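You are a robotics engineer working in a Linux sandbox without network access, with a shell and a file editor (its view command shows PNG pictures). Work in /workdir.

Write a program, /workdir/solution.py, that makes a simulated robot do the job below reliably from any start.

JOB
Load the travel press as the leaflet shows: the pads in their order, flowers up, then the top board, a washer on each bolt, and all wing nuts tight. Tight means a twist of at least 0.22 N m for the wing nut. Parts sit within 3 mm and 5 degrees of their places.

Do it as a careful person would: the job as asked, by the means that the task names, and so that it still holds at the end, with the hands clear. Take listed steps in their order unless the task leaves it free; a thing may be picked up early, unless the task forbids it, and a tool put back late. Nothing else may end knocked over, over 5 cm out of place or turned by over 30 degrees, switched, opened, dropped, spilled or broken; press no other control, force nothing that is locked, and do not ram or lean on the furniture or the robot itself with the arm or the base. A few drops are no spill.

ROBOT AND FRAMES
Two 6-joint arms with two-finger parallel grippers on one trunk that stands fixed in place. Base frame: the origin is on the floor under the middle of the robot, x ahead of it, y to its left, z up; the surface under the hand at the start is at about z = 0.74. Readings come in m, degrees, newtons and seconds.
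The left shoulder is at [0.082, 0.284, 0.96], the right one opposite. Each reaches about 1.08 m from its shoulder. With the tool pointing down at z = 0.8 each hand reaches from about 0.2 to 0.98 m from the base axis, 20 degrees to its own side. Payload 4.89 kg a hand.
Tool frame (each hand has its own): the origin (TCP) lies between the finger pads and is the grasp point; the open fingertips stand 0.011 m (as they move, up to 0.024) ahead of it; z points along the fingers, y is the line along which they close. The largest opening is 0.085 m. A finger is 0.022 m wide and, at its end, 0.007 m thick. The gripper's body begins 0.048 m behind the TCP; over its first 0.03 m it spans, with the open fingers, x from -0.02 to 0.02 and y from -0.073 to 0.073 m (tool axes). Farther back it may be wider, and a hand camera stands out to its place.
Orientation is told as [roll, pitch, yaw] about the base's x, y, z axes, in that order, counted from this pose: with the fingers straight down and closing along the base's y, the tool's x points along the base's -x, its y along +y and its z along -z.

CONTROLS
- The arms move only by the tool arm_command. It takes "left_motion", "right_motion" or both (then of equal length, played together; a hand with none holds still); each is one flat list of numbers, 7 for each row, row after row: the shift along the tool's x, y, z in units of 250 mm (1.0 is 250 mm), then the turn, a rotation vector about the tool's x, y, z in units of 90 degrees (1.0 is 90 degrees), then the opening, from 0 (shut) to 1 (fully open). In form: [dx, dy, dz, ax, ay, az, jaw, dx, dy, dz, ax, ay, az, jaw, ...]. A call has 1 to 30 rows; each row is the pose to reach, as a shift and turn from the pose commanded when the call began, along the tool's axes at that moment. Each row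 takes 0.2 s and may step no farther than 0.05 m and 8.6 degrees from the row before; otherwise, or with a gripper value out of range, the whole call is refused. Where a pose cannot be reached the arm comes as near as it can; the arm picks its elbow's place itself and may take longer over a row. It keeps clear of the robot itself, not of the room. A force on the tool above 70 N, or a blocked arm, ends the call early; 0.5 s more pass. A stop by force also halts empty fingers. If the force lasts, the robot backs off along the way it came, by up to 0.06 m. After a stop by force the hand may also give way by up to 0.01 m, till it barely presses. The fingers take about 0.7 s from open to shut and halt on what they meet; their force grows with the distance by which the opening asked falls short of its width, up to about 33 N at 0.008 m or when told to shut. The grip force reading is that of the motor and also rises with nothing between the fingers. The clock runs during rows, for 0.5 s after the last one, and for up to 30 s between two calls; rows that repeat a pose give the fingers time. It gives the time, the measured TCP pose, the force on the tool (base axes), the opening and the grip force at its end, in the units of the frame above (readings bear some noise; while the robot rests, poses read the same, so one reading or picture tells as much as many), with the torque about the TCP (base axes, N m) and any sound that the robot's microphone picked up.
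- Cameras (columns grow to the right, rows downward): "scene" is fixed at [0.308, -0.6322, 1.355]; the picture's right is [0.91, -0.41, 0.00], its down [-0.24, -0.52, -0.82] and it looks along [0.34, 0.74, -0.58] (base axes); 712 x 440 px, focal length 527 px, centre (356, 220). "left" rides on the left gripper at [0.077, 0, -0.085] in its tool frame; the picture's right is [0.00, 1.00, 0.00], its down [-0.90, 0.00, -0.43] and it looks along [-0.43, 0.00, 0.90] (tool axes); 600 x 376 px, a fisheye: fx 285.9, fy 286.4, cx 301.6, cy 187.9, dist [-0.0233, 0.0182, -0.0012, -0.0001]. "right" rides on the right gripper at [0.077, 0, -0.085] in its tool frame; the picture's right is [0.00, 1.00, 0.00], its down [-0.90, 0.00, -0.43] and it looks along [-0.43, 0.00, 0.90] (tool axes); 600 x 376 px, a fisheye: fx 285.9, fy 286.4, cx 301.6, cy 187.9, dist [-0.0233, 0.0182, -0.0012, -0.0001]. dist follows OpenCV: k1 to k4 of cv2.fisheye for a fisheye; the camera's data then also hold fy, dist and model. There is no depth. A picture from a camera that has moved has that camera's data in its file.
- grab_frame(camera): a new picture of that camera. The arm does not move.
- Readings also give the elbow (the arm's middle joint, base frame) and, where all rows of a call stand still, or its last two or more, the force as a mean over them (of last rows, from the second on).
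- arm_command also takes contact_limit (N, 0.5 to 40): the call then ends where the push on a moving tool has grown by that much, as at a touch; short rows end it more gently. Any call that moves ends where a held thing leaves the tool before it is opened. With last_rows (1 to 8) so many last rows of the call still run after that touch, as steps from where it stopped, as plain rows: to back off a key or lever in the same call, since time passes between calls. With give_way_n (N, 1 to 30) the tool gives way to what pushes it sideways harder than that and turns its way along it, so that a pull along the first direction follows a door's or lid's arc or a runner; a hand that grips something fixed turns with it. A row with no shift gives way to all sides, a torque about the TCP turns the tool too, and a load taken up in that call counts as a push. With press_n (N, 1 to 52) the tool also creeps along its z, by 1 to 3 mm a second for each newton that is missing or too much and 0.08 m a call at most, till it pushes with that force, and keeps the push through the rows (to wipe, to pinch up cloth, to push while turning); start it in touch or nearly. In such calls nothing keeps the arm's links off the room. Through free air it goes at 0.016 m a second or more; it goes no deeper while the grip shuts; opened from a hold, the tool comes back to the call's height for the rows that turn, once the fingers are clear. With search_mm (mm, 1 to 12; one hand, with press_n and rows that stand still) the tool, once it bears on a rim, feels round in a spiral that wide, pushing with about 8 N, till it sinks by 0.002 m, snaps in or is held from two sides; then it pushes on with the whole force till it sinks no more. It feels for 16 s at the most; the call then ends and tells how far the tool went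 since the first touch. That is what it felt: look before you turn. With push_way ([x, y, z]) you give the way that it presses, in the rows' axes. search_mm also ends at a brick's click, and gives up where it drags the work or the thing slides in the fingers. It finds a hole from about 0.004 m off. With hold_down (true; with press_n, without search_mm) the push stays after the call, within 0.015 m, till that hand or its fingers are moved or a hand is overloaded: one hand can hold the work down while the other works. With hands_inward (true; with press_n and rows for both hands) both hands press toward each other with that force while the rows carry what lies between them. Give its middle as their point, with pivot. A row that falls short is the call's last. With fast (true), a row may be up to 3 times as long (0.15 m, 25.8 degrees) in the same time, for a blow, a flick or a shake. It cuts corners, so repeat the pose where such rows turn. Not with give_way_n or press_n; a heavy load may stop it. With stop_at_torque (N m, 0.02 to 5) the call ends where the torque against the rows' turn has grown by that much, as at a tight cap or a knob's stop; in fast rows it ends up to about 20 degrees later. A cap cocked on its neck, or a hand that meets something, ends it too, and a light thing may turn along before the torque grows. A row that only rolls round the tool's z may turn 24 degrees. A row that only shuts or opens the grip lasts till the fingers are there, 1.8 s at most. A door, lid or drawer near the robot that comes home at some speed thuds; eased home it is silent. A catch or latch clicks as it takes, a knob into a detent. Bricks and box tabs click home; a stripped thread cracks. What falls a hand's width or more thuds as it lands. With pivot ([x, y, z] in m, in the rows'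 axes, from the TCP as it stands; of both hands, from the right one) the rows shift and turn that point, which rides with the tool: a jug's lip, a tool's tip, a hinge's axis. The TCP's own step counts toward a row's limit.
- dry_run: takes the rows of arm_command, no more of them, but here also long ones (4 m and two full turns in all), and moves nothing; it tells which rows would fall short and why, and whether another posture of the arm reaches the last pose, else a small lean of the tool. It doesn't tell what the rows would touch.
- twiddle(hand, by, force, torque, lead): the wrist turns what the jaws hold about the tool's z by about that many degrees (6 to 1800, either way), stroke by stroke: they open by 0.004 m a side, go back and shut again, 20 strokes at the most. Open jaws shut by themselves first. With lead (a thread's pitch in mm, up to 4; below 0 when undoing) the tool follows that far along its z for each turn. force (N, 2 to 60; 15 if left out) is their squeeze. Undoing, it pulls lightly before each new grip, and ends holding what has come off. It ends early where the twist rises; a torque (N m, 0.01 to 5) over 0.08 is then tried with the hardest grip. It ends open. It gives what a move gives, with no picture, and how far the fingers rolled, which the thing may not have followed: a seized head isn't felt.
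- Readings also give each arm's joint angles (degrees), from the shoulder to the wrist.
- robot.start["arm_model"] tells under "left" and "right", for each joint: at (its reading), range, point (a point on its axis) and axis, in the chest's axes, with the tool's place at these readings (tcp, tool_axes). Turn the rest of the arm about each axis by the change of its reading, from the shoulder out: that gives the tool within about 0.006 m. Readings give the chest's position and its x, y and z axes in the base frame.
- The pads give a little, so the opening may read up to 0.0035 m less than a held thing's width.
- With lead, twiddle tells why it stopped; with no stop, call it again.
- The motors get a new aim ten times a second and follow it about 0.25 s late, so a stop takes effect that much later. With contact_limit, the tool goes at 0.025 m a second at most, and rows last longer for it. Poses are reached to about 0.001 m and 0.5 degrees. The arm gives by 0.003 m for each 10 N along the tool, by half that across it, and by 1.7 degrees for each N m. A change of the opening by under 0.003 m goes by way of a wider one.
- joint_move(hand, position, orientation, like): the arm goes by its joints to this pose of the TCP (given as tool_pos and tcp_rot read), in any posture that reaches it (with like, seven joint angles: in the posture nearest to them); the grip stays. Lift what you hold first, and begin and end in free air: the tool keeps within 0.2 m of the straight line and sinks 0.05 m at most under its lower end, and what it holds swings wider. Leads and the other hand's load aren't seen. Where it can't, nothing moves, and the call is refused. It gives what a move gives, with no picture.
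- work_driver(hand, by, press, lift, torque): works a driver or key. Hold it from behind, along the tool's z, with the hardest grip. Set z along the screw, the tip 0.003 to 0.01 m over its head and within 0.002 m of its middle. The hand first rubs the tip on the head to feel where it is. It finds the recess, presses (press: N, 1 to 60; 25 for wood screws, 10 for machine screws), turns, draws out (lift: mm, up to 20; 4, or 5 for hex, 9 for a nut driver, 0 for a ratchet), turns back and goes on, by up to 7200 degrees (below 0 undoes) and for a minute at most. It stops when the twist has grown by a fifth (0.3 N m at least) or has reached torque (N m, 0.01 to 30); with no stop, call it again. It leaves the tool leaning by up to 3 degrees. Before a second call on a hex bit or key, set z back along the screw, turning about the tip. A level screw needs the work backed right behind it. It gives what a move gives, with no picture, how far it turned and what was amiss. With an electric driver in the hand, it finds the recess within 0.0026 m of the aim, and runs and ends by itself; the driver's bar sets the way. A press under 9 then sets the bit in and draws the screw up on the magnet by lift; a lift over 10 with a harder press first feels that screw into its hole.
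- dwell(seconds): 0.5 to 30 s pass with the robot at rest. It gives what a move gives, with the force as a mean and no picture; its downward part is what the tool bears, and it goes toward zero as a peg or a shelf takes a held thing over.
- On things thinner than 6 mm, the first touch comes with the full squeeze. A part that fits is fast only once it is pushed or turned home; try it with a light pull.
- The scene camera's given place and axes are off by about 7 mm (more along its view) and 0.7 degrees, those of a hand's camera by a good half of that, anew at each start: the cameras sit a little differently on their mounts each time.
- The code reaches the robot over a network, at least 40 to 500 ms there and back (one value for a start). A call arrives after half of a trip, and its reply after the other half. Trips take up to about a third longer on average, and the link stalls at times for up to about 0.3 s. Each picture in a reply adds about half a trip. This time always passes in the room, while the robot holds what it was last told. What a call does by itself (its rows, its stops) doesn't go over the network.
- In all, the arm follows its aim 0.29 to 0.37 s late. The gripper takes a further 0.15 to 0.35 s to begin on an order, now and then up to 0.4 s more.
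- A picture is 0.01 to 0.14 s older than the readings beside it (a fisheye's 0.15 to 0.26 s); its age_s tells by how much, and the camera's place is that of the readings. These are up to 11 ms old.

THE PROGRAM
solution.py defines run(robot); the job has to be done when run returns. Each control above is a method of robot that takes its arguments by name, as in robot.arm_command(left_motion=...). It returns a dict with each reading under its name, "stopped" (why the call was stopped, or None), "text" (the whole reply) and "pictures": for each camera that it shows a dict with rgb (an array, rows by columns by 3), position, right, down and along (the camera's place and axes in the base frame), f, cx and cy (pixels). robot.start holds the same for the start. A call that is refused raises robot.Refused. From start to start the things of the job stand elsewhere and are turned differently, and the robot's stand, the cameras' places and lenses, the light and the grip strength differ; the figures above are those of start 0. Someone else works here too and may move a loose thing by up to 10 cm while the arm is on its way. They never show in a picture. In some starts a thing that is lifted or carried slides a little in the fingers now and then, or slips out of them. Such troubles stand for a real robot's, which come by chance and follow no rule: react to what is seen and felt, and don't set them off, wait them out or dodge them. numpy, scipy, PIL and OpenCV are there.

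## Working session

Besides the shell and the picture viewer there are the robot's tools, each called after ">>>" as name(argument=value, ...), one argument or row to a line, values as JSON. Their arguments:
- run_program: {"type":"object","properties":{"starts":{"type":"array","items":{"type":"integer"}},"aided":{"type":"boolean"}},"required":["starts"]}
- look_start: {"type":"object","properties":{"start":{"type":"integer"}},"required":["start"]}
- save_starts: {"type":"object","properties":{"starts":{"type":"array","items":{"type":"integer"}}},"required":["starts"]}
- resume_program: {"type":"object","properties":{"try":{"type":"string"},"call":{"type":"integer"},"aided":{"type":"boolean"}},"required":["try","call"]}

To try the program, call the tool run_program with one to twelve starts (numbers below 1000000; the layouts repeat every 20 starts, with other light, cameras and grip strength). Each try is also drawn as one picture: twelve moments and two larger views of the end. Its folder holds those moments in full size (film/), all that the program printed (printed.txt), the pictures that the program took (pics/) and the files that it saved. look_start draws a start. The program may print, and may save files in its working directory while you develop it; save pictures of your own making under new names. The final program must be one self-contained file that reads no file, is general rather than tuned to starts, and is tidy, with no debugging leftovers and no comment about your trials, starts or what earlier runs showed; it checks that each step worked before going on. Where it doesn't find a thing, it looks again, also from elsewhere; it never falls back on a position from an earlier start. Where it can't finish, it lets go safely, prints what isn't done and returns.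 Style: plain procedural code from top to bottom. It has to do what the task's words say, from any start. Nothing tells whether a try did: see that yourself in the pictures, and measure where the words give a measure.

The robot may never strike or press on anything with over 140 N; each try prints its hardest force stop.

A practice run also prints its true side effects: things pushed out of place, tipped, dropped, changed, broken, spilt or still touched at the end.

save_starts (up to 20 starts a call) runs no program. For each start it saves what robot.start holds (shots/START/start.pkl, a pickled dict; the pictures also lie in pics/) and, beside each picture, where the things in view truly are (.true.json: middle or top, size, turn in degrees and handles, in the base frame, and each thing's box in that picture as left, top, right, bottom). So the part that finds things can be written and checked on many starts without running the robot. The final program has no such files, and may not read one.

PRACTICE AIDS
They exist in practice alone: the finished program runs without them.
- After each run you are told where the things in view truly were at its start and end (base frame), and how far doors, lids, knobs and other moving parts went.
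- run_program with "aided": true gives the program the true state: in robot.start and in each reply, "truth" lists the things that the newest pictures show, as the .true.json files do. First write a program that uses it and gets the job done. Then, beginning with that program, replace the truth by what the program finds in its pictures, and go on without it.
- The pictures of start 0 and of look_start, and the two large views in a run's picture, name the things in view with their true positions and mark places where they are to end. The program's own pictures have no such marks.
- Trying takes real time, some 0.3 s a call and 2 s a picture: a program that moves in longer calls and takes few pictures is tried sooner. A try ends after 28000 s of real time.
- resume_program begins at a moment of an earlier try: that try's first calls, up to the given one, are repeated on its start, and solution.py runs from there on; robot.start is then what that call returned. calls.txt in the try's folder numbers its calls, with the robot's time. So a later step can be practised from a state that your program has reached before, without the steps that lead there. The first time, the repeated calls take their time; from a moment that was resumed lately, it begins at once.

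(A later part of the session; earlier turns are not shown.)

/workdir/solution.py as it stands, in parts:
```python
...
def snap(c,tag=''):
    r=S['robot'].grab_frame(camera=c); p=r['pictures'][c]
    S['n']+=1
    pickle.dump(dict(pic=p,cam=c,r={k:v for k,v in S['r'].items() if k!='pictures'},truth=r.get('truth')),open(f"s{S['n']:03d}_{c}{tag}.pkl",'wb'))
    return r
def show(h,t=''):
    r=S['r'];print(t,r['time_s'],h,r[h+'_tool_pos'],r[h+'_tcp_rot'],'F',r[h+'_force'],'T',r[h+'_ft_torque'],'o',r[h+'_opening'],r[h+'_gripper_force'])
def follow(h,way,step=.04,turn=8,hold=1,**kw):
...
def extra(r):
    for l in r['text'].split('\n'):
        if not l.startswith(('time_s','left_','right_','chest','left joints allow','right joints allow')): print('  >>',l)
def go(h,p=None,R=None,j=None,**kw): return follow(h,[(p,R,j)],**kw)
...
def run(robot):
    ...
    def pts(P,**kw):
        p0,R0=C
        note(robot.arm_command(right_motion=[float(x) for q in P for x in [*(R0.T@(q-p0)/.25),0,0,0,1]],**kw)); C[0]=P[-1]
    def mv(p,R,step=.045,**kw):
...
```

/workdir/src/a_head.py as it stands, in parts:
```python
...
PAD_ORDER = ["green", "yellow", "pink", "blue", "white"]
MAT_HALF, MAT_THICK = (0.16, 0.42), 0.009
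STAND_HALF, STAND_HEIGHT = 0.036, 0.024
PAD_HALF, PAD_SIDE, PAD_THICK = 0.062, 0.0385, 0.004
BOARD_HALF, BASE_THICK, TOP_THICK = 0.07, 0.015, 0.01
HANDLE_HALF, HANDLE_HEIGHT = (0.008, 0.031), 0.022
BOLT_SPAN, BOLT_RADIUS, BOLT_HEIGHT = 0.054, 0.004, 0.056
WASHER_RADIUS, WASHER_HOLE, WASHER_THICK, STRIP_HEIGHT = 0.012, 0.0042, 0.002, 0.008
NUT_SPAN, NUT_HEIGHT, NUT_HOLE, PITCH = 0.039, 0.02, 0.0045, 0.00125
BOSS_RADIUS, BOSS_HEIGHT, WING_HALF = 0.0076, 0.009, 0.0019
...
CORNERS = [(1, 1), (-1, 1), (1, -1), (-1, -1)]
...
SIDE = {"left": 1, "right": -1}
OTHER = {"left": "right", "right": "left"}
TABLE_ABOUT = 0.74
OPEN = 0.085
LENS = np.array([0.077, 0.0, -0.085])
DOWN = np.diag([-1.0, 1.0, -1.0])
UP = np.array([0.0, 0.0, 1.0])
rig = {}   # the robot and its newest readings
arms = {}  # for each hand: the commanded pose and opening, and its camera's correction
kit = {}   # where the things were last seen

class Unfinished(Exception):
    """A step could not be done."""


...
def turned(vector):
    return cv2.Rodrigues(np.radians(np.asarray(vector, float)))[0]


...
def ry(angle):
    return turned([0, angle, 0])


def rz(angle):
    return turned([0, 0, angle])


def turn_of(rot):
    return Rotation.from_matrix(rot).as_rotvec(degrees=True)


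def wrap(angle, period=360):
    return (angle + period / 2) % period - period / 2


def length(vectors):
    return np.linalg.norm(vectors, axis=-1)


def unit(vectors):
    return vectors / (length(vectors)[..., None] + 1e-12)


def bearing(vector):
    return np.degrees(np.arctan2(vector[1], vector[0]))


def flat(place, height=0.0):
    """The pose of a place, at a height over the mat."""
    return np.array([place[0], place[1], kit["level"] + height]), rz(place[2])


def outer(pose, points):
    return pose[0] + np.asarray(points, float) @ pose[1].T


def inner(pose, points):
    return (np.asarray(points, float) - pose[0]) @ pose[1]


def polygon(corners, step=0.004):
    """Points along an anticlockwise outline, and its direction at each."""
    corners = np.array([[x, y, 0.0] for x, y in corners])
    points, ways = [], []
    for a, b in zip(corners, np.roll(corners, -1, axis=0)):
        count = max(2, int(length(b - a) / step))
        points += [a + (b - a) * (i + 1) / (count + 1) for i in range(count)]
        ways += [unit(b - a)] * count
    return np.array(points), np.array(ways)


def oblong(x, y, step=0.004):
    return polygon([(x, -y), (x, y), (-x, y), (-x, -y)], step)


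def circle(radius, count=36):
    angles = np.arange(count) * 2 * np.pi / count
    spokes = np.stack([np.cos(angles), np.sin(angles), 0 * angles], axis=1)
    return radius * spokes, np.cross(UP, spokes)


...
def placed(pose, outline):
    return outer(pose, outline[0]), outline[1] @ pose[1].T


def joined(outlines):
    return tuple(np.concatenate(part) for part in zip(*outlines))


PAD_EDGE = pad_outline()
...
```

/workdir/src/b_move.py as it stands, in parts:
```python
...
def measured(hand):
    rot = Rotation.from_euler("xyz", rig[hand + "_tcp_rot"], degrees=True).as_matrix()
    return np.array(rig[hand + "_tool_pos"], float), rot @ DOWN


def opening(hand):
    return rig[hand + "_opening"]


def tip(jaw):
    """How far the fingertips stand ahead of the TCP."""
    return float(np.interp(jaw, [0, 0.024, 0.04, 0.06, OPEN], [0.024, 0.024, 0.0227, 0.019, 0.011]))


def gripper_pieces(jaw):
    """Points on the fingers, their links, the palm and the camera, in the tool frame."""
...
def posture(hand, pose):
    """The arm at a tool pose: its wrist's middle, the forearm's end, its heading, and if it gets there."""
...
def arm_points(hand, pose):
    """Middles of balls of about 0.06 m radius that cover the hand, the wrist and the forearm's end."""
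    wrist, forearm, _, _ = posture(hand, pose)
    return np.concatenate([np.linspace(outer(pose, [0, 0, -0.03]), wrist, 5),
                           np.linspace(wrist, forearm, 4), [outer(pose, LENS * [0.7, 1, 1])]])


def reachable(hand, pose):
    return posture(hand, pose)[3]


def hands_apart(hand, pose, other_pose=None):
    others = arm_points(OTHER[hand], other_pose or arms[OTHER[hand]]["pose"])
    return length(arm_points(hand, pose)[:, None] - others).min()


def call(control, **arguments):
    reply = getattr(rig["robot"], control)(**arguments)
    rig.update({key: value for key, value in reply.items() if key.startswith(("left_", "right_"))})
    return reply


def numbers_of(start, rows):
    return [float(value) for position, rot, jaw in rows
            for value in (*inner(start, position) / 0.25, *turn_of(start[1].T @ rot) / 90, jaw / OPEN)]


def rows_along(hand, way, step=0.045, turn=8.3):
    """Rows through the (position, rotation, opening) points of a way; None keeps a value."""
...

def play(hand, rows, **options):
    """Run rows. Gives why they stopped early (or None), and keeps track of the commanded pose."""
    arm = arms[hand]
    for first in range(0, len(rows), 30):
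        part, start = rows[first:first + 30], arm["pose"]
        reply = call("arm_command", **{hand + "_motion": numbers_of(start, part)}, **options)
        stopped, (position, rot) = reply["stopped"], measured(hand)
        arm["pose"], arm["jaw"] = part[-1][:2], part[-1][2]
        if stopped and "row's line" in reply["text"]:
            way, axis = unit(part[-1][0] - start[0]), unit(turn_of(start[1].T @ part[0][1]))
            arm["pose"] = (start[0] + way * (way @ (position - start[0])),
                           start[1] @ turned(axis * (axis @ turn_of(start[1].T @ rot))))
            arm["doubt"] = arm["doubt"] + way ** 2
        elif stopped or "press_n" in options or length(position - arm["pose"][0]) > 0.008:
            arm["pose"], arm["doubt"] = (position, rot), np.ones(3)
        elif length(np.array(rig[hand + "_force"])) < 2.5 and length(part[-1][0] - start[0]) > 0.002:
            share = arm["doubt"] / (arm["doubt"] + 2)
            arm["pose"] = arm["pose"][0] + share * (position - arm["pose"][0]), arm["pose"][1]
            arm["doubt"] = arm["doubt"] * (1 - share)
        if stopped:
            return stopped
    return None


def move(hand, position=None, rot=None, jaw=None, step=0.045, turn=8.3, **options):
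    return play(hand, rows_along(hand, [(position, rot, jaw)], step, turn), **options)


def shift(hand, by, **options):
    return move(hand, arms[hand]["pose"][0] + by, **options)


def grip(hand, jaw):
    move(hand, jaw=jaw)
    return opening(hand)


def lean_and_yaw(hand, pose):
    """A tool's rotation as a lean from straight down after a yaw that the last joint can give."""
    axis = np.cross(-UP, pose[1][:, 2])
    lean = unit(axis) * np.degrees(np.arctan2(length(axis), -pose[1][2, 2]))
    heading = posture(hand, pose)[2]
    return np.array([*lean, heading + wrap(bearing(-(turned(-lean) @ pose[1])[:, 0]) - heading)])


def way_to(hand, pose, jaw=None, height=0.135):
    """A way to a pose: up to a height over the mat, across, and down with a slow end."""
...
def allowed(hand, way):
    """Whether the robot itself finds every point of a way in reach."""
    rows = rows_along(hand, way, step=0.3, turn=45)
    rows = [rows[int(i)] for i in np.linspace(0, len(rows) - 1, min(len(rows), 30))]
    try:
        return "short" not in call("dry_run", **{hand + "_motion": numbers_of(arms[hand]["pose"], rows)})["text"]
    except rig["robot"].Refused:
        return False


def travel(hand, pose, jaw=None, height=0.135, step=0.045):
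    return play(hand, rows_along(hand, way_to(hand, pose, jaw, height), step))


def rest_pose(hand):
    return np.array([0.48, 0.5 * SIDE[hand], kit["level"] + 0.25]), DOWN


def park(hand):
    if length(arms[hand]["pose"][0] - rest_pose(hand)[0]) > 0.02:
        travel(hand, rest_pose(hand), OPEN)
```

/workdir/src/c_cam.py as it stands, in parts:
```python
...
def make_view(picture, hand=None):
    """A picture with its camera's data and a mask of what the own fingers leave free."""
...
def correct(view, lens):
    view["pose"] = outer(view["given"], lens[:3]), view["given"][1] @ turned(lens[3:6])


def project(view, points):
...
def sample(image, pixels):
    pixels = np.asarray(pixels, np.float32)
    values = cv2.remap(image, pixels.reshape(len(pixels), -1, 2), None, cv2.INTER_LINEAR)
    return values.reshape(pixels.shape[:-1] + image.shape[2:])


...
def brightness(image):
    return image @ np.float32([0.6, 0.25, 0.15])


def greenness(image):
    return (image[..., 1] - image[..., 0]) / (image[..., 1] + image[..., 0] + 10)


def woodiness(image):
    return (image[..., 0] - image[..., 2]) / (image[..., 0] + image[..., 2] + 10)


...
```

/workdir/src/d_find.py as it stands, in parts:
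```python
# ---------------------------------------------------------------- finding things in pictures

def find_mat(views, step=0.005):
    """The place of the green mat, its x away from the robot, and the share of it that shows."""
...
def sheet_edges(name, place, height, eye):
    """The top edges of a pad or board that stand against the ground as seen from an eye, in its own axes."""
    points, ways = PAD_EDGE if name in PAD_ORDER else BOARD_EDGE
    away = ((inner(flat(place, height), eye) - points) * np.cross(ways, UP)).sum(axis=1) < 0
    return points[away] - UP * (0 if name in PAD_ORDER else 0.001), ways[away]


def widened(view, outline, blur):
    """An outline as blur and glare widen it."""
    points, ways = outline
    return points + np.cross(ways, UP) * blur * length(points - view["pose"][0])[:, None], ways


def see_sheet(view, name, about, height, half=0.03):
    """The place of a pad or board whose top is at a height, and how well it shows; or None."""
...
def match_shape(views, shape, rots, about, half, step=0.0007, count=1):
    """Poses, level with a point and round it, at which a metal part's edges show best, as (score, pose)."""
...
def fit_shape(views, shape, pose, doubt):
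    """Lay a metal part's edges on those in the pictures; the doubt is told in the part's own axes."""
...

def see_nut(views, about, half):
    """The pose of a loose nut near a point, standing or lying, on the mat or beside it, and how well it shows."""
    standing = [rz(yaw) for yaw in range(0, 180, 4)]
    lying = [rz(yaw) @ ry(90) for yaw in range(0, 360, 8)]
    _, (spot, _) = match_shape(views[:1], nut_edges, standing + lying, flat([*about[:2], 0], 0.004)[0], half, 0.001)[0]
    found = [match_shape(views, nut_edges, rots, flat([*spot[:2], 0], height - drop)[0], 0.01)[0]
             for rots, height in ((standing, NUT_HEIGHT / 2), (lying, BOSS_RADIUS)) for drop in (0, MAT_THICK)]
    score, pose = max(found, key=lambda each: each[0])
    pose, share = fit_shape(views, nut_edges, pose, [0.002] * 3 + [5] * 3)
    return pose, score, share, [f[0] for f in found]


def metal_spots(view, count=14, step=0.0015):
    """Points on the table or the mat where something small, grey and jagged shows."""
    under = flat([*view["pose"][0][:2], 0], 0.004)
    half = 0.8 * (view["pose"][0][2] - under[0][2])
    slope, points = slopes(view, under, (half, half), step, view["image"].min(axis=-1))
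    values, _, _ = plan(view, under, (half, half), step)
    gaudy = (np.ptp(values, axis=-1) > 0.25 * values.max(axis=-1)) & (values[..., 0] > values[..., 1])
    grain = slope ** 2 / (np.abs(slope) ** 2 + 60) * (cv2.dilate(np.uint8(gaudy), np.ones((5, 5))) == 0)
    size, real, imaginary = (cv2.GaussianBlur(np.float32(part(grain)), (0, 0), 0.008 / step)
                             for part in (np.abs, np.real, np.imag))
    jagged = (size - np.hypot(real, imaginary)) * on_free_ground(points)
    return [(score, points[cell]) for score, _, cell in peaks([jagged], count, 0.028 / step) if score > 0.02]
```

View /workdir/v/a.png

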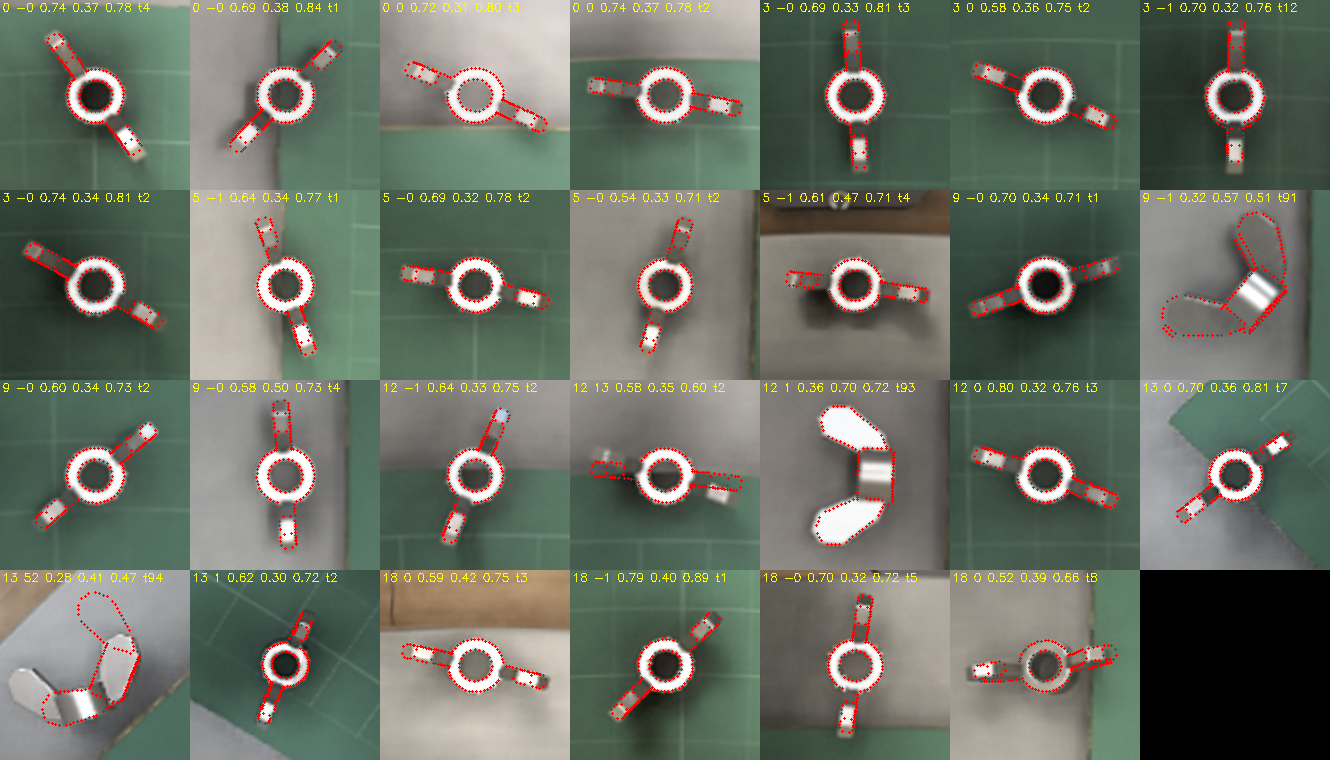

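```bash
cd /workdir && python - <<'E'
s=open('src/a_head.py').read()
s=s.replace('''class Unfinished(Exception):
    """A step could not be done."""''','''class Mishap(Exception):
    """A step did not work."""''')
s=s.replace('''def polygon(''','''def chain(pose, within):
    return outer(pose, within[0]), pose[1] @ within[1]


def relative(pose, other):
    return inner(pose, other[0]), pose[1].T @ other[1]


def raised(pose, by):
    return pose[0] + UP * by, pose[1]


def tilt_of(rot):
    return np.degrees(np.arccos(np.clip(rot[2, 2], -1, 1)))


def polygon(''')
s=s.replace("MAT_HALF, MAT_THICK = (0.16, 0.42), 0.009","MAT_HALF, MAT_THICK, RAIL_HALF = (0.16, 0.42), 0.009, 0.005")
open('src/a_head.py','w').write(s)

s=open('src/b_move.py').read()
i=s.index('def play('); j=s.index('def move(')
s=s[:i]+'''def holds(hand):
    """Whether the fingers stand as far apart as their load is wide."""
    return -0.003 < opening(hand) - arms[hand]["load"] < 0.005


def track(hand, rows, reply, pressed):
    """Follow the commanded pose through a call. A stop leaves it in doubt, which later readings mend."""
    arm, start, (position, rot) = arms[hand], arms[hand]["pose"], measured(hand)
    arm["pose"], arm["jaw"] = rows[-1][:2], rows[-1][2]
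    if reply["stopped"] and "row's line" in reply["text"]:
        way, axis = unit(rows[-1][0] - start[0]), unit(turn_of(start[1].T @ rows[0][1]).round(6))
        arm["pose"] = (start[0] + way * (way @ (position - start[0])),
                       start[1] @ turned(axis * (axis @ turn_of(start[1].T @ rot))))
        arm["doubt"] = arm["doubt"] + 0.3 * way ** 2
    elif reply["stopped"] or pressed or length(position - arm["pose"][0]) > 0.008:
        arm["pose"], arm["doubt"] = (position, rot), np.ones(3)
    elif length(np.array(rig[hand + "_force"])) < 2.5 and length(rows[-1][0] - start[0]) > 0.002:
        share = arm["doubt"] / (arm["doubt"] + 2)
        arm["pose"] = arm["pose"][0] + share * (position - arm["pose"][0]), arm["pose"][1]
        arm["doubt"] = arm["doubt"] * (1 - share)


def play(hand, rows, **options):
    """Run rows, and tell whether the touch or the twist that was asked for ended them."""
    while rows:
        part, rows = rows[:30], rows[30:]
        reply = call("arm_command", **{hand + "_motion": numbers_of(arms[hand]["pose"], part)}, **options)
        track(hand, part, reply, "press_n" in options)
        stopped = reply["stopped"] or ""
        if arms[hand]["load"] and not holds(hand):
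            arms[hand]["load"] = None
            raise Mishap("the part slipped out of the fingers")
        if "left the tool" in stopped:
            position, rot = arms[hand]["pose"]
            done = np.argmin([length(row[0] - position) + 0.002 * length(turn_of(rot.T @ row[1])) for row in part])
            rows = rows_along(hand, part[done:] + rows)
        elif "asked" in stopped:
            return True
        elif stopped:
            raise Mishap(stopped)
    return False


'''+s[j:]
i=s.index('def grip('); j=s.index('def lean_and_yaw(')
s=s[:i]+'''def sink(hand, depth, step=0.002, limit=3):
    """Go down till something is touched, and tell whether it was."""
    return shift(hand, -UP * depth, step=step, contact_limit=limit)


def grasp(hand, width):
    move(hand, jaw=0.0)
    arms[hand]["load"] = width
    if not holds(hand):
        arms[hand]["load"] = None
        move(hand, jaw=min(OPEN, opening(hand) + 0.012))
        raise Mishap("the fingers missed the part")


def release(hand, room=0.01):
    arms[hand]["load"] = None
    move(hand, jaw=min(OPEN, opening(hand) + room))


'''+s[j:]
s=s[:s.index('def travel(')]+'''def rest_pose(hand):
    return np.array([0.46, 0.52 * SIDE[hand], kit["level"] + 0.25]), DOWN


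def busy(hand):
    return bool(arms[hand]["load"] or arms[hand]["pressing"])


def make_room(hand, poses):
    """Send the other hand aside if it is idle and near any of these poses."""
    def room(pose):
        return min(hands_apart(hand, each[:2], pose) for each in poses)

    other = OTHER[hand]
    if not busy(other) and room(arms[other]["pose"]) < 0.17:
        aside = [(rest_pose(other)[0] + [-0.6 * out, SIDE[other] * out, 0], DOWN) for out in (0, 0.1, 0.2)]
        play(other, rows_along(other, way_to(other, next((pose for pose in aside if room(pose) > 0.17), aside[-1]))))


def travel(hand, pose, jaw=None, height=0.135):
    rows = rows_along(hand, way_to(hand, pose, jaw, height), 0.03 if arms[hand]["load"] else 0.045)
    make_room(hand, rows)
    play(hand, rows)


'''
s=s.replace('''    reply = getattr(rig["robot"], control)(**arguments)
''','''    try:
        reply = getattr(rig["robot"], control)(**arguments)
    except rig["robot"].Refused as refusal:
        raise Mishap(f"{control} was refused: {refusal}")
''')
s=s.replace('''    try:
        return "short" not in call("dry_run", **{hand + "_motion": numbers_of(arms[hand]["pose"], rows)})["text"]
    except rig["robot"].Refused:
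        return False''','''    try:
        return "short" not in call("dry_run", **{hand + "_motion": numbers_of(arms[hand]["pose"], rows)})["text"]
    except Mishap:
        return False''')
open('src/b_move.py','w').write(s)

s=open('src/d_find.py').read()
i=s.index('def see_nut('); j=s.index('def metal_spots(')
s=s[:i]+'''def see_nut(views, about):
    """How well a loose nut shows near a point, and its pose: standing or lying, on the mat or beside it."""
    standing = [rz(yaw) for yaw in range(0, 180, 4)]
    lying = [rz(yaw) @ ry(90) @ rz(roll) for yaw in range(0, 360, 10) for roll in (-11, 11)]
    score, pose = max((match_shape(views, nut_edges, rots, flat([*about[:2], 0], height - drop)[0], 0.016)[0]
                       for rots, height in ((standing, NUT_HEIGHT / 2), (lying, BOSS_RADIUS))
                       for drop in (0, MAT_THICK)), key=lambda each: each[0])
    return score, fit_shape(views, nut_edges, pose, [0.002] * 3 + [6] * 3)[0]


'''+s[j:]
s=s.replace("on_free_ground(points)","free_ground(view, points)")
open('src/d_find.py','w').write(s)
E
cat > src/e_room.py <<'E'
# ---------------------------------------------------------------- room to move and to look

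def bolt_top(corner):
    return outer(flat(kit["press"], BOLT_HEIGHT), [BOLT_SPAN * corner[0], BOLT_SPAN * corner[1], 0])


def blocks():
    """What stands on the mat, as (name, place, half sizes, lowest, highest)."""
    yaw, press = kit["mat"][2], kit["press"]
    rail = outer(flat(kit["mat"]), [MAT_HALF[0] - RAIL_HALF, 0, 0])
    found = [("rail", (*rail[:2], yaw), (RAIL_HALF, MAT_HALF[1]), -1, STAND_HEIGHT),
             ("press", press, (BOARD_HALF,) * 2, -1, kit["stack"])]
    found += [("bolt", (*bolt_top(corner)[:2], press[2]), (BOLT_RADIUS,) * 2, -1, BOLT_HEIGHT) for corner in CORNERS]
    found += [("stand", place, (STAND_HALF,) * 2, -1, STAND_HEIGHT) for place in kit["stands"]]
    found += [("strip", (*spot[:2], yaw), (0.017, 0.006), -1, STRIP_HEIGHT) for spot in kit["strips"]]
    found += [("washer", (*spot[:2], yaw), (WASHER_RADIUS,) * 2, -1, 0.01) for spot in kit["washers"]]
    found += [("nut", (*spot[:2], yaw), (0.015, 0.015), -1, ground(spot) + NUT_HEIGHT) for spot in kit["nuts"]]
    for name, (place, height) in kit["sheets"].items():
        half, thick = (BOARD_HALF, TOP_THICK) if name == "top" else (PAD_HALF, PAD_THICK)
        found.append((name, place, (half, half), height - thick, height))
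        if name == "top":
            found.append(("handle", place, HANDLE_HALF, height, height + HANDLE_HEIGHT))
    return found


def off_mat(points):
    """How far outside the mat points lie."""
    return (np.abs(inner(flat(kit["mat"]), points)[..., :2]) - MAT_HALF).max(axis=-1)


def ground(points):
    return np.where(off_mat(points) < 0.002, 0, -MAT_THICK)


def gaps_to_things(points, but=()):
    """How far points are from the things on the mat and from the leaflet that leans back behind it."""
    local = inner(flat(kit["mat"]), points)
    gaps = MAT_HALF[0] + 0.065 + 0.45 * local[..., 2] - local[..., 0]
    for name, place, half, low, high in blocks():
        if name not in but:
            middle = flat(place, (low + high) / 2)
            gaps = np.minimum(gaps, (np.abs(inner(middle, points)) - [*half, (high - low) / 2]).max(axis=-1))
    return gaps


def free_ground(view, points):
    """Where points lie near the mat with no known thing on them or in the way of the camera."""
    rays = unit(view["pose"][0] - points)
    hidden = [gaps_to_things(points + rays * way, ("nut",)) < 0.003 for way in (0, 0.02, 0.04, 0.06)]
    return ~np.any(hidden, axis=0) & (off_mat(points) < 0.14)


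def clearance(hand, pose, jaw, but=()):
    """The least gap between an arm and the things, the mat and the table; below zero if it is out of reach."""
    if not reachable(hand, pose):
        return -1.0
    fingers, balls = outer(pose, np.concatenate(gripper_pieces(jaw))), arm_points(hand, pose)[3:-1]
    points = np.concatenate([fingers, balls])
    gaps = gaps_to_things(points, but)
    over = points[:, 2] - kit["level"] - ground(points)
    if "ground" in but:
        over[length(points - pose[0]) < 0.06] += 0.008
    return (np.minimum(gaps, over) - 0.06 * (np.arange(len(points)) >= len(fingers))).min()


def hands_for(point):
    """Both hands, the nearer one first."""
    return sorted(SIDE, key=lambda hand: -SIDE[hand] * inner(flat(kit["mat"]), [*point[:2], 0])[1])


def camera_poses(hand, spot, height, facing, lean, avoid):
    """Tool poses that bring a hand's camera to a height over a spot, the handiest first."""
    others = list(avoid) + [arms[OTHER[hand]]["pose"]] * busy(OTHER[hand])
    for more, turn in sorted(itertools.product((0, 20, 35), range(-160, 181, 20)), key=lambda c: 4 * c[0] + abs(c[1])):
        rot = rz(facing + turn) @ ry(max(lean, more)) @ DOWN
        pose = flat([*spot[:2], 0], height)[0] - rot @ LENS, rot
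        if clearance(hand, pose, OPEN) > 0.015 and all(hands_apart(hand, pose, other) > 0.15 for other in others):
            yield pose


def picture(hand):
    call("dwell", seconds=0.5)
    return make_view(call("grab_frame", camera=hand)["pictures"][hand], hand)


def look(hands, spot, height, facing=None, lean=0, avoid=()):
    """A picture from a height over a spot, by the first of the hands that gets there; or None."""
    for hand in hands:
        now = bearing(-arms[hand]["pose"][1][:, 0])
        for pose in itertools.islice(camera_poses(hand, spot, height, now if facing is None else facing, lean, avoid), 6):
            jaw = None if arms[hand]["load"] else OPEN
            if allowed(hand, way_to(hand, pose, jaw)):
                travel(hand, pose, jaw)
                return picture(hand)
    return None


def look_near(hands, spot, height, **options):
    """Like look, but from farther aside or higher up if need be."""
    for back, up in ((0, 0), (0.04, 0.02), (0.08, 0.04), (0.13, 0.06), (0.2, 0.08)):
        aside = unit(rest_pose(hands[0])[0][:2] - [0.3, 0] - spot[:2]) * back
        view = look(hands, spot[:2] + aside, height + up, **(dict(options, facing=bearing(-aside)) if back else options))
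        if view:
            return view
    raise Mishap("no camera gets near enough")


E
cat > src/f_survey.py <<'E'
# ---------------------------------------------------------------- taking stock

def locate_mat():
    views = [make_view(call("grab_frame", camera="scene")["pictures"]["scene"])]
    views += [make_view(shot, name) for name, shot in rig["robot"].start["pictures"].items() if name in SIDE]
    for hand, y in (("right", -0.1), ("left", 0.3), ("right", -0.45), (None, None)):
        kit["mat"], share = find_mat(views)
        if share > 0.3:
            kit["press"] = kit["mat"].copy()
            return
        if hand:
            travel(hand, (np.array([0.5, y, kit["level"] + 0.34]), DOWN), OPEN)
            views.append(picture(hand))
    raise Mishap("the mat is not in sight")


def overview(x, y, height=0.34, turn=0, hands=None):
    spot = outer(flat(kit["mat"]), [x, y, 0])
    return look_near(hands or hands_for(spot), spot, height, facing=kit["mat"][2] + turn, lean=15)


def best_sighting(views, name, heights):
    """The place and the height at which a pad or board shows best in any of the pictures; or None."""
    found = [(seen[1], seen[0], height) for view in views for height in heights
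             for seen in [see_sheet(view, name, [*view["pose"][0][:2], kit["mat"][2]], height, 0.25)] if seen]
    return max(found, key=lambda each: each[0])[1:] if found else None


def calibrate(hand, views, sheets):
    """Find how the camera sits on the hand, such that the sheets lie in one place in all its pictures."""
    edges = {(id(view), name): sheet_edges(name, *sheets[name], view["pose"][0]) for view in views for name in sheets
             if length(sheets[name][0][:2] - view["pose"][0][:2]) < 1.1 * (view["pose"][0][2] - kit["level"])}

    def model(numbers, view):
        correct(view, numbers)
        return joined([widened(view, placed(flat(place, sheets[name][1]), edges[id(view), name]), numbers[6])
                       for name, place in zip(sheets, numbers[7:].reshape(-1, 3)) if (id(view), name) in edges])

    guess = np.concatenate([arms[hand]["lens"], [0.001]] + [place for place, _ in sheets.values()])
    doubt = [0.005] * 3 + [0.5] * 3 + [0.003] + [0.01, 0.01, 3] * len(sheets)
    numbers, share = fit(views, [brightness(view["image"]) for view in views], model, guess, doubt, (14, 9, 5, 3, 2))
    if share < 0.6:
        raise Mishap(f"the pictures of the {hand} camera do not agree")
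    arms[hand]["lens"] = numbers[:6]
    for view in views:
        correct(view, numbers)
    sheets.update({name: (place, sheets[name][1]) for name, place in zip(sheets, numbers[7:].reshape(-1, 3))})


def note_metal(views):
    """Note where the washers lie, and where nuts seem to."""
    kit["washers"], kit["nuts"], spots = [], [], []
    for score, spot in sorted((each for view in views for each in metal_spots(view)), key=lambda each: -each[0]):
        if score > 0.2 and all(length(spot - other) > 0.028 for other in spots):
            spots.append(spot)
            near = sorted((view for view in views if in_sight(view, spot)), key=lambda view: length(view["pose"][0] - spot))
            roundness, middle = see_washer(near[:1], spot)
            if roundness > 0.72:
                kit["washers"].append(middle)
            elif score > 0.35:
                kit["nuts"].append(spot)


def survey():
    """Find the parts and calibrate both hand cameras on them."""
    kit.update(sheets={}, stands=[], strips=[], washers=[], nuts=[], stack=BASE_THICK, laid=[])
    locate_mat()
    views = []
    for hand in sorted(SIDE, key=lambda hand: -abs(measured(hand)[0][1] - kit["mat"][1])):
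        side = SIDE[hand]
        for x, y, height, turn in ((-0.07, 0.36, 0.34, 0), (-0.07, 0.18, 0.33, 0), (-0.02, 0.06, 0.2, 0)):
            views.append(overview(x, side * y, height, turn, [hand]))
        for turn in (-75, 75):
            views.append(overview(-0.02, side * 0.08, 0.24, side * turn - kit["mat"][2], [hand]))
    heights = dict({name: [STAND_HEIGHT + PAD_THICK, PAD_THICK] for name in PAD_ORDER}, base=[BASE_THICK], top=[TOP_THICK])
    wide = [view for view in views if view["pose"][0][2] > kit["level"] + 0.3]
    sheets = {name: best_sighting(wide, name, heights[name][:1]) or best_sighting(views, name, heights[name])
              for name in heights}
    if not all(sheets.values()):
        raise Mishap("not in sight: " + ", ".join(name for name in sheets if not sheets[name]))
    for hand in SIDE:
        calibrate(hand, [view for view in views if view["hand"] == hand], sheets)
    rim = tuple(part[oblong(*MAT_HALF, 0.01)[0][:, 0] < 0.14] for part in oblong(*MAT_HALF, 0.01))
    kit["mat"], _ = fit(wide, [400 * greenness(view["image"]) for view in wide], lambda n, view: placed(flat(n), rim),
                        find_mat(wide)[0], [0.01, 0.01, 1], (10, 5, 3))
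    kit["press"], kit["sheets"] = sheets.pop("base")[0], sheets
    kit["stands"] = [place for place, height in sheets.values() if height > STAND_HEIGHT]
    note_metal(wide)
    kit["strips"] = list(kit["washers"])


def see_press(view):
    """Note the place of the press, and give that of its uppermost layer."""
    name = (["base"] + kit["laid"])[-1]
    seen = see_sheet(view, name, kit["press"], kit["stack"], 0.12)
    if not seen:
        return None
    if name not in PAD_ORDER:
        kit["press"] = seen[0]
        return seen[0]
    points, ways = sheet_edges("base", seen[0], BASE_THICK, view["pose"][0])
    bare = np.abs(points[:, :2]).min(axis=1) > PAD_SIDE + 0.008
    place, share = max((fit([view], [woodiness(view["image"]) * 200 + brightness(view["image"])],
                            lambda n, view: widened(view, placed(flat(n, BASE_THICK), (points[bare], ways[bare])), n[3]),
                            [*guess, 0.001], [0.003, 0.003, 3, 0.001], (5, 3, 2)) for guess in (kit["press"], seen[0])),
                       key=lambda each: each[1])
    kit["press"] = place[:3] if share > 0.5 else seen[0]
    return seen[0]


def locate_press(hands, avoid=()):
    """Look at the press from right above; gives the place of its uppermost layer."""
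    for height in (0.25, 0.33, 0.25, 0.28):
        before = kit["press"]
        place = see_press(look_near(hands, before, height, facing=-SIDE[hands[0]] * 60, lean=15, avoid=avoid))
        if place is not None and length(kit["press"][:2] - before[:2]) < 0.02:
            return place
    raise Mishap("the press does not look as it should")


def locate_sheet(name):
    """Look at a loose pad or the top board from right above, after a search if it has left its place."""
    heights = [TOP_THICK] if name == "top" else [STAND_HEIGHT + PAD_THICK, PAD_THICK]
    for y in (0.2, -0.2, 0.0, 0.4, -0.4, None):
        before = kit["sheets"][name][0]
        hands = hands_for(before)
        found = best_sighting([look_near(hands, before, 0.25, facing=-SIDE[hands[0]] * 20, lean=15)], name, heights)
        if found and length(found[0][:2] - before[:2]) < 0.03:
            kit["sheets"][name] = found
            return found
        if not found and y is not None:
            found = best_sighting([overview(-0.05, y, 0.36)], name, heights)
        kit["sheets"][name] = found or kit["sheets"][name]
    raise Mishap("it is not in sight")


E
cat >> src/d_find.py <<'E'
def in_sight(view, point):
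    return sample(view["free"], project(view, point + circle(0.015, 8)[0])).min() > 0.99


def see_washer(views, about, heights=(STRIP_HEIGHT,)):
    """How well a washer shows near a point, and its middle."""
    score, pose = max((match_shape(views, washer_edges, [np.eye(3)], flat([*about[:2], 0], height + WASHER_THICK / 2)[0],
                                   0.016, 0.0005)[0] for height in heights), key=lambda each: each[0])
    return score, fit_shape(views, washer_edges, pose, [0.002, 0.002, 1e-6, 1e-3, 1e-3, 1e-3])[0][0]


E
cat > src/g_pads.py <<'E'
# ---------------------------------------------------------------- the pads

def tipped(place, height, tilt, pivot):
    """The pose of a pad's underside with its near edge (toward -x) raised about a line at x = pivot."""
    return chain(flat(place, height), (np.array([pivot, 0, 0]) - ry(tilt) @ [pivot, 0, 0], ry(tilt)))


def pinch(pad, hold, lead, slack=0.0):
    """The row whose lower finger touches a pad's near edge, with the fingers steeper than the pad by lead."""
    jaw = (PAD_THICK + slack + hold["depth"] * np.sin(np.radians(lead))) / np.cos(np.radians(lead))
    along, _, up = (rz(hold["swing"]) @ ry(lead)).T
    position = [-PAD_HALF, hold["offset"], 0] + up * jaw / 2 - along * (tip(jaw) - hold["depth"])
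    rot = np.array([np.cross(hold["roll"] * up, along), hold["roll"] * up, along]).T
    return (*chain(pad, (position, rot)), jaw)


def picking_way(place, height, hold):
    """Rows that reach under a pad's edge and tip it up on its stand while the fingers close on it."""
    place = place + [0, 0, hold["side"]]
    under = pinch(flat(place, height - PAD_THICK - 0.002), hold, hold["slope"], 0.006)
    outside = under[0] - rz(place[2])[:, 0] * (hold["depth"] * np.cos(np.radians(hold["slope"])) + 0.005)
    return [(outside, *under[1:]), under] + [
        pinch(tipped(place, height - PAD_THICK, hold["tilt"] * share, STAND_HALF), hold, 2 + (hold["slope"] - 2) * (1 - share))
        for share in np.linspace(0, 1, 7)]


def laying_way(hold):
    """Rows that set a pad's far edge on the stack and let its near edge down between the bolts."""
    tilt, place = hold["tilt"] + 3, kit["press"] + [0, 0, hold["side"] + hold["turn"]]
    back = 0.012 * (1 - np.cos(np.radians(tilt))) + PAD_THICK * np.sin(np.radians(tilt)) - 0.001
    toward = rz(place[2])[:, 0]
    way = [(*pinch(tipped(place - toward * (back + more), kit["stack"] + over, tilt, PAD_HALF), hold, 0)[:2], 0.0)
           for more, over in ((0.004, BOLT_HEIGHT + 0.012 - kit["stack"]), (0.004, 0.003), (0, 0.001))]
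    for share in np.linspace(0, 1, 7):
        now = tilt + (7 - tilt) * share
        way.append(pinch(tipped(place - toward * back * (1 - share), kit["stack"], now, PAD_HALF), hold, 38 * share, 0.007))
    return way + [(way[-1][0] - toward * 0.02, *way[-1][1:])]


def choose_hold(name):
    """The hand, the edge and the slope that leave the most room for taking a pad and for laying it."""
    place, height = kit["sheets"][name]
    choices = []
    for hand, side, roll, turn in itertools.product(SIDE, (0, 90, -90), (1, -1), (0, 90, -90, 180)):
        for offset, slope, tilt in itertools.product((0, 0.01, -0.01, 0.018, -0.018), (45, 58), (21, 27)):
            hold = dict(hand=hand, side=side, roll=roll, turn=turn, offset=offset, slope=slope, tilt=tilt,
                        depth=0.016, swing=0)
            picking, laying = picking_way(place, height, hold), laying_way(hold)
            rows = [picking[0], picking[5], picking[-1], laying[0], laying[2], laying[-1]]
            if not reachable(hand, rows[0][:2]) and slope > 45 or not reachable(hand, rows[-1][:2]):
                break
            room = min(clearance(hand, row[:2], row[2], (name, "stand", "press", "nut", "ground")) for row in rows)
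            cost = (abs(offset) * 60 + (slope > 45) * 2 + (tilt > 21) + bool(turn) * 3 - 1000 * min(room, 0.005)
                    + (clearance(hand, rows[0][:2], rows[0][2], (name, "ground")) < 0) * 2
                    + abs(wrap(lean_and_yaw(hand, rows[0][:2])[3] - posture(hand, rows[0][:2])[2])) / 200)
            if room > 0.001:
                choices.append((cost, hold, rows))
    for _, hold, rows in sorted(choices, key=lambda choice: choice[0])[:60]:
        if allowed(hold["hand"], way_to(hold["hand"], rows[0][:2])[:-3:3] + rows[:3] + [(*raised(rows[2], 0.08), 0)] + rows[3:]):
            return hold
    raise Mishap("no hand finds room to take it")


def measure_hold(view, hold):
    """Find in a picture by the other hand how the pad sits in the fingers."""
    def face(numbers):
        seat = dict(hold, offset=numbers[0], depth=numbers[1], swing=numbers[2])
        tool = pinch((np.zeros(3), np.eye(3)), seat, 0)[:2]
        sagged = (np.array([-0.05, 0, 0]) + ry(numbers[3]) @ [0.05, 0, PAD_THICK], ry(numbers[3]))
        return chain(measured(hold["hand"]), relative(tool, sagged))

    guess = np.array([hold["offset"], hold["depth"], hold["swing"], 0])
    tries = (fit([view], [view["image"]], lambda n, view: placed(face(n), PAD_EDGE), guess + [0, 0, swing, 0],
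                 [0.004, 0.004, 4, 1.5], (10, 6, 3, 2)) for swing in (0, -8, 8))
    numbers, share = max(tries, key=lambda each: each[1])
    if share > 0.5:
        hold.update(offset=numbers[0], depth=numbers[1], swing=numbers[2])
    return share > 0.5


def lay_pad(name):
    place, height = locate_sheet(name)
    hold = choose_hold(name)
    hand, watcher = hold["hand"], OTHER[hold["hand"]]
    way = picking_way(place, height, hold)
    make_room(hand, way)
    travel(hand, raised(way[0], 0.025), way[0][2])
    if sink(hand, 0.025, 0.005, 4):
        raise Mishap("the fingers met something beside it")
    move(hand, *way[1], step=0.006)
    play(hand, rows_along(hand, way[2:]))
    grasp(hand, PAD_THICK)
    shift(hand, UP * 0.03, step=0.012)

    over = laying_way(hold)[0]
    waiting = over[0] - unit(over[1][:, 2] * [1, 1, 0]) * 0.13, over[1]
    travel(hand, waiting if reachable(hand, waiting) else raised(over, 0.0), height=0.14)
    if reachable(hand, waiting):
        locate_press([watcher], [row[:2] for row in laying_way(hold)[::5]])
    else:
        look_near([watcher], kit["press"], 0.25, facing=-SIDE[watcher] * 60, lean=15)
    for _ in range(3):
        move(hand, *laying_way(hold)[0], step=0.02)
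        if measure_hold(picture(watcher), hold) and length(laying_way(hold)[0][0] - arms[hand]["pose"][0]) < 0.006:
            break
    way = laying_way(hold)
    move(hand, *way[0], step=0.003)
    if move(hand, *way[1], step=0.005, contact_limit=4) and measured(hand)[0][2] > way[1][0][2] + 0.006:
        raise Mishap("it met a bolt")
    move(hand, *way[2], step=0.002)
    arms[hand]["load"] = None
    play(hand, rows_along(hand, way[3:-1]))
    move(hand, *way[-1], step=0.004)
    shift(hand, 3 * (way[-1][0] - way[-2][0]) + UP * 0.08)

    kit["laid"].append(name)
    kit["stack"] += PAD_THICK
    place = see_press(picture(watcher))
    place = locate_press([watcher]) if place is None else place
    del kit["sheets"][name]
    if length(place[:2] - kit["press"][:2]) > 0.003 or abs(wrap(place[2] - kit["press"][2], 90)) > 4.5:
        print("pad off", name, place - kit["press"])


E
cat > src/y_run.py <<'E'
# ---------------------------------------------------------------- the job

def let_go(hand):
    """Set down what a hand holds, and draw the hand up."""
    if arms[hand]["load"]:
        arms[hand]["load"] = None
        sink(hand, arms[hand]["pose"][0][2] - kit["level"], 0.005)
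        release(hand)
    arms[hand]["pressing"] = False
    shift(hand, UP * max(0.0, kit["level"] + 0.135 - arms[hand]["pose"][0][2]), step=0.02)


def attempt(step, *arguments, tries=2):
    """Do a step, and after a mishap do it anew. Gives the last mishap if it never worked."""
    for _ in range(tries):
        try:
            step(*arguments)
            return None
        except Mishap as mishap:
            reason = str(mishap)
            print(step.__name__, *arguments, "-", reason)
        for hand in SIDE:
            try:
                let_go(hand)
            except Mishap as mishap:
                print("letting go -", mishap)
    return reason


def run(robot):
    rig.update(robot.start, robot=robot)
    kit["level"] = TABLE_ABOUT + MAT_THICK
    for hand in SIDE:
        arms[hand] = dict(pose=measured(hand), jaw=OPEN, doubt=np.zeros(3), lens=np.zeros(6), load=None, pressing=False)
    steps = [("the survey", survey)] + [(f"the {name} pad", lay_pad, name) for name in PAD_ORDER]
    for number, (_, *step) in enumerate(steps):
        reason = attempt(*step)
        if reason:
            print(f"Not done ({reason}):", ", ".join(each[0] for each in steps[number:]))
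            break
E
cat > src/z_dev.py <<'E'


# ---- dev
import pickle, sys, time, traceback, copy
np.set_printoptions(precision=4, suppress=True, linewidth=220)
LOG = open('log.txt', 'w'); DEV = dict(n=0, calls=0, seen=set())
def log(*a):
    LOG.write(' '.join(str(x) for x in a) + '\n'); LOG.flush()
def where():
    f = sys._getframe(2); out = []
    while f and f.f_code.co_name not in ('run', 'attempt'):
        if f.f_code.co_name not in ('play', 'move', 'shift', 'w', 'call'): out.append(f.f_code.co_name)
        f = f.f_back
    return '/'.join(out[::-1])
_call = call
def call(control, **a):
    r = _call(control, **a); DEV['calls'] += 1
    ch = []
    for t in r.get('truth') or []:
        if 'yaw' not in t: continue
        key = (t['name'], tuple(t['centre']), t['yaw'], t['tilt'])
        if key not in DEV['seen']:
            DEV['seen'].add(key); ch.append(f"{t['name'][:5] if 'press' not in t['name'] else t['name'][13:17]}{[round(x*1000) for x in t['centre']]}{t['yaw']:.0f},{t['tilt']}".replace(' ', ''))
    w = where(); ch = '| ' + ' '.join(ch) if ch else ''
    if control == 'grab_frame':
        DEV['n'] += 1; c = a['camera']
        name = f"s{DEV['n']:03d}_{c}_{[x for x in w.split('/') if x not in ('picture','look','look_near','overview','<listcomp>','<genexpr>')][-1]}.pkl"
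        pickle.dump(dict(pic=r['pictures'][c], cam=c, r={k: v for k, v in rig.items() if k not in ('pictures', 'robot', 'truth')}, truth=r.get('truth'), kit=kit, arms=arms), open(name, 'wb'))
        log(DEV['calls'], 'PIC', name, ch)
    elif control == 'dry_run':
        if 'short' in r['text']: log(DEV['calls'], 'DRY', w, r['text'][:230].replace('\n', ' '))
    elif control != 'dwell' or ch or 'picture' not in w:
        h = DEV['h'] = 'left' if 'left_motion' in a else 'right' if 'right_motion' in a else DEV.get('h', 'right')
        ex = [l[:110] for l in r['text'].split('\n') if not l.startswith(('time_s', 'left_', 'right_', 'chest', 'left joints allow', 'right joints allow'))]
        ex = ['TOUCH' if 'force on the tool changed by as much' in l else l for l in ex]
        log(DEV['calls'], r['time_s'], w, h[0], *[str(x).replace(' ', '') for x in ([round(x * 1000, 1) for x in r[h + '_tool_pos']], r[h + '_tcp_rot'], r[h + '_force'])], 'T', r[h + '_ft_torque'][2], 'o', round(r[h + '_opening'] * 1000, 1), r[h + '_gripper_force'], ('>> ' + ' ; '.join(ex)) if ex else '', ch)
    return r
def brief(x):
    if isinstance(x, dict): return 'view' if 'rgb' in x else {k: brief(v) for k, v in x.items()}
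    if isinstance(x, (list, tuple)): return [brief(v) for v in x]
    if isinstance(x, np.ndarray): return Rotation.from_matrix(x).as_euler('xyz', degrees=True).round(1).tolist() if x.shape == (3, 3) else x.round(4).tolist()
    return round(float(x), 4) if isinstance(x, (float, np.floating)) else x
def spy(name, after=None):
    if name not in globals(): return
    f = globals()[name]
    def w(*a, **k):
        t = time.process_time(); r = f(*a, **k)
        log('   =', name, brief(r), brief(after(*a)) if after else '', f'{time.process_time()-t:.1f}s'); return r
    w.__name__ = name; globals()[name] = w
for _n in 'choose_hold see_nut locate_sheet locate_bolt seat_of locate_washer locate_nut see_nut_on_bolt see_washer_on_bolt'.split(): spy(_n)
spy('calibrate', lambda h, v, s: arms[h]['lens']); spy('measure_hold', lambda v, h: [h['offset'], h['depth'], h['swing']])
spy('see_press', lambda v: kit['press']); spy('survey', lambda: kit)
_attempt = attempt
def attempt(step, *a, **k):
    DEV['step'] = DEV.get('step', 0) + 1
    if RESUME:
        st = pickle.loads(RESUME)
        if DEV['step'] < st['step']: return None
        if DEV['step'] == st['step']: kit.update(st['kit']); arms.update(st['arms'])
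    if DEV['step'] > LAST: return None
    call('dwell', seconds=0.5)
    log('STEP', DEV['step'], step.__name__, a, 'call', DEV['calls'])
    pickle.dump(dict(step=DEV['step'], kit=kit, arms=arms), open(f"step{DEV['step']:02d}.st", 'wb'))
    return _attempt(step, *a, **k)
_print = print
def print(*a): _print(*a); log('PRINT', *a)
E
cat > mk.py <<'E'
import sys,glob
# mk.py [final] | [last=N] [resume=path.st]
o=dict(a.split('=') if '=' in a else (a,1) for a in sys.argv[1:])
s=''.join(open(f).read() for f in sorted(glob.glob('/workdir/src/[a-y]_*.py')))
if 'final' not in o:
    s+=open('/workdir/src/z_dev.py').read()+f"LAST={o.get('last',99)}\nRESUME={open(o['resume'],'rb').read() if 'resume' in o else None!r}\n"
    if 'extra' in o: s+=open(o['extra']).read()
open('/workdir/solution.py','w').write(s); compile(s,'s','exec'); print(len(s.split('\n')),'lines')
E
python mk.py; python -m pyflakes solution.py 2>&1 | head
```

```text
1171 lines
python3.13: No module named pyflakes
```

>>> run_program(
  starts=[2],
  aided=true,
)

```text
start 2: the program ran to its end; ended at 248 s after 134 calls; force stops 0; side effects: none; picture: runs/011_start2/film.png
truly, at the start (base frame, m): green blotting pad middle [0.627, 0.25, 0.775], turned -87.0 degrees; yellow blotting pad middle [0.47, 0.405, 0.775], turned -94.0 degrees; pink blotting pad middle [0.627, 0.405, 0.775], turned -88.0 degrees; blue blotting pad middle [0.47, 0.25, 0.775], turned -92.0 degrees; white blotting pad middle [0.627, -0.265, 0.775], turned -86.0 degrees; travel press top middle [0.62, -0.105, 0.765], turned -90.0 degrees; washer middle [0.498, -0.07, 0.758], turned -90.0 degrees; washer middle [0.498, -0.136, 0.758], turned -90.0 degrees; washer middle [0.498, -0.202, 0.758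], turned -90.0 degrees; washer middle [0.498, -0.268, 0.758], turned -90.0 degrees; wing nut middle [0.374, -0.257, 0.75], turned 175.0 degrees; wing nut middle [0.448, -0.063, 0.759], turned -71.0 degrees; wing nut middle [0.364, -0.335, 0.75], turned -112.0 degrees; wing nut middle [0.411, 0.029, 0.759], turned -135.0 degrees; travel press work board middle [0.552, 0.07, 0.756], turned -90.0 degrees; travel press base middle [0.552, 0.07, 0.777], turned -90.0 degrees
truly, at the end (base frame, m): green blotting pad middle [0.552, 0.072, 0.766], turned -90.0 degrees; yellow blotting pad middle [0.47, 0.405, 0.775], turned -94.0 degrees; pink blotting pad middle [0.627, 0.405, 0.775], turned -88.0 degrees; blue blotting pad middle [0.47, 0.25, 0.775], turned -92.0 degrees; white blotting pad middle [0.627, -0.265, 0.775], turned -86.0 degrees; travel press top middle [0.62, -0.105, 0.765], turned -90.0 degrees; washer middle [0.498, -0.07, 0.758], turned -90.0 degrees; washer middle [0.498, -0.136, 0.758], turned -90.0 degrees; washer middle [0.498, -0.202, 0.758], turned -90.0 degrees; washer middle [0.498, -0.268, 0.758], turned -90.0 degrees; wing nut middle [0.374, -0.257, 0.75], turned 175.0 degrees; wing nut middle [0.448, -0.063, 0.759], turned -71.0 degrees; wing nut middle [0.364, -0.335, 0.75], turned -112.0 degrees; wing nut middle [0.411, 0.029, 0.759], turned -135.0 degrees; travel press base middle [0.552, 0.07, 0.777], turned -90.0 degrees; travel press work board middle [0.552, 0.07, 0.756], turned -90.0 degrees
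lay_pad green - the press does not look as it should
lay_pad green - it is not in sight
Not done (it is not in sight): the green pad, the yellow pad, the pink pad, the blue pad, the white pad
```

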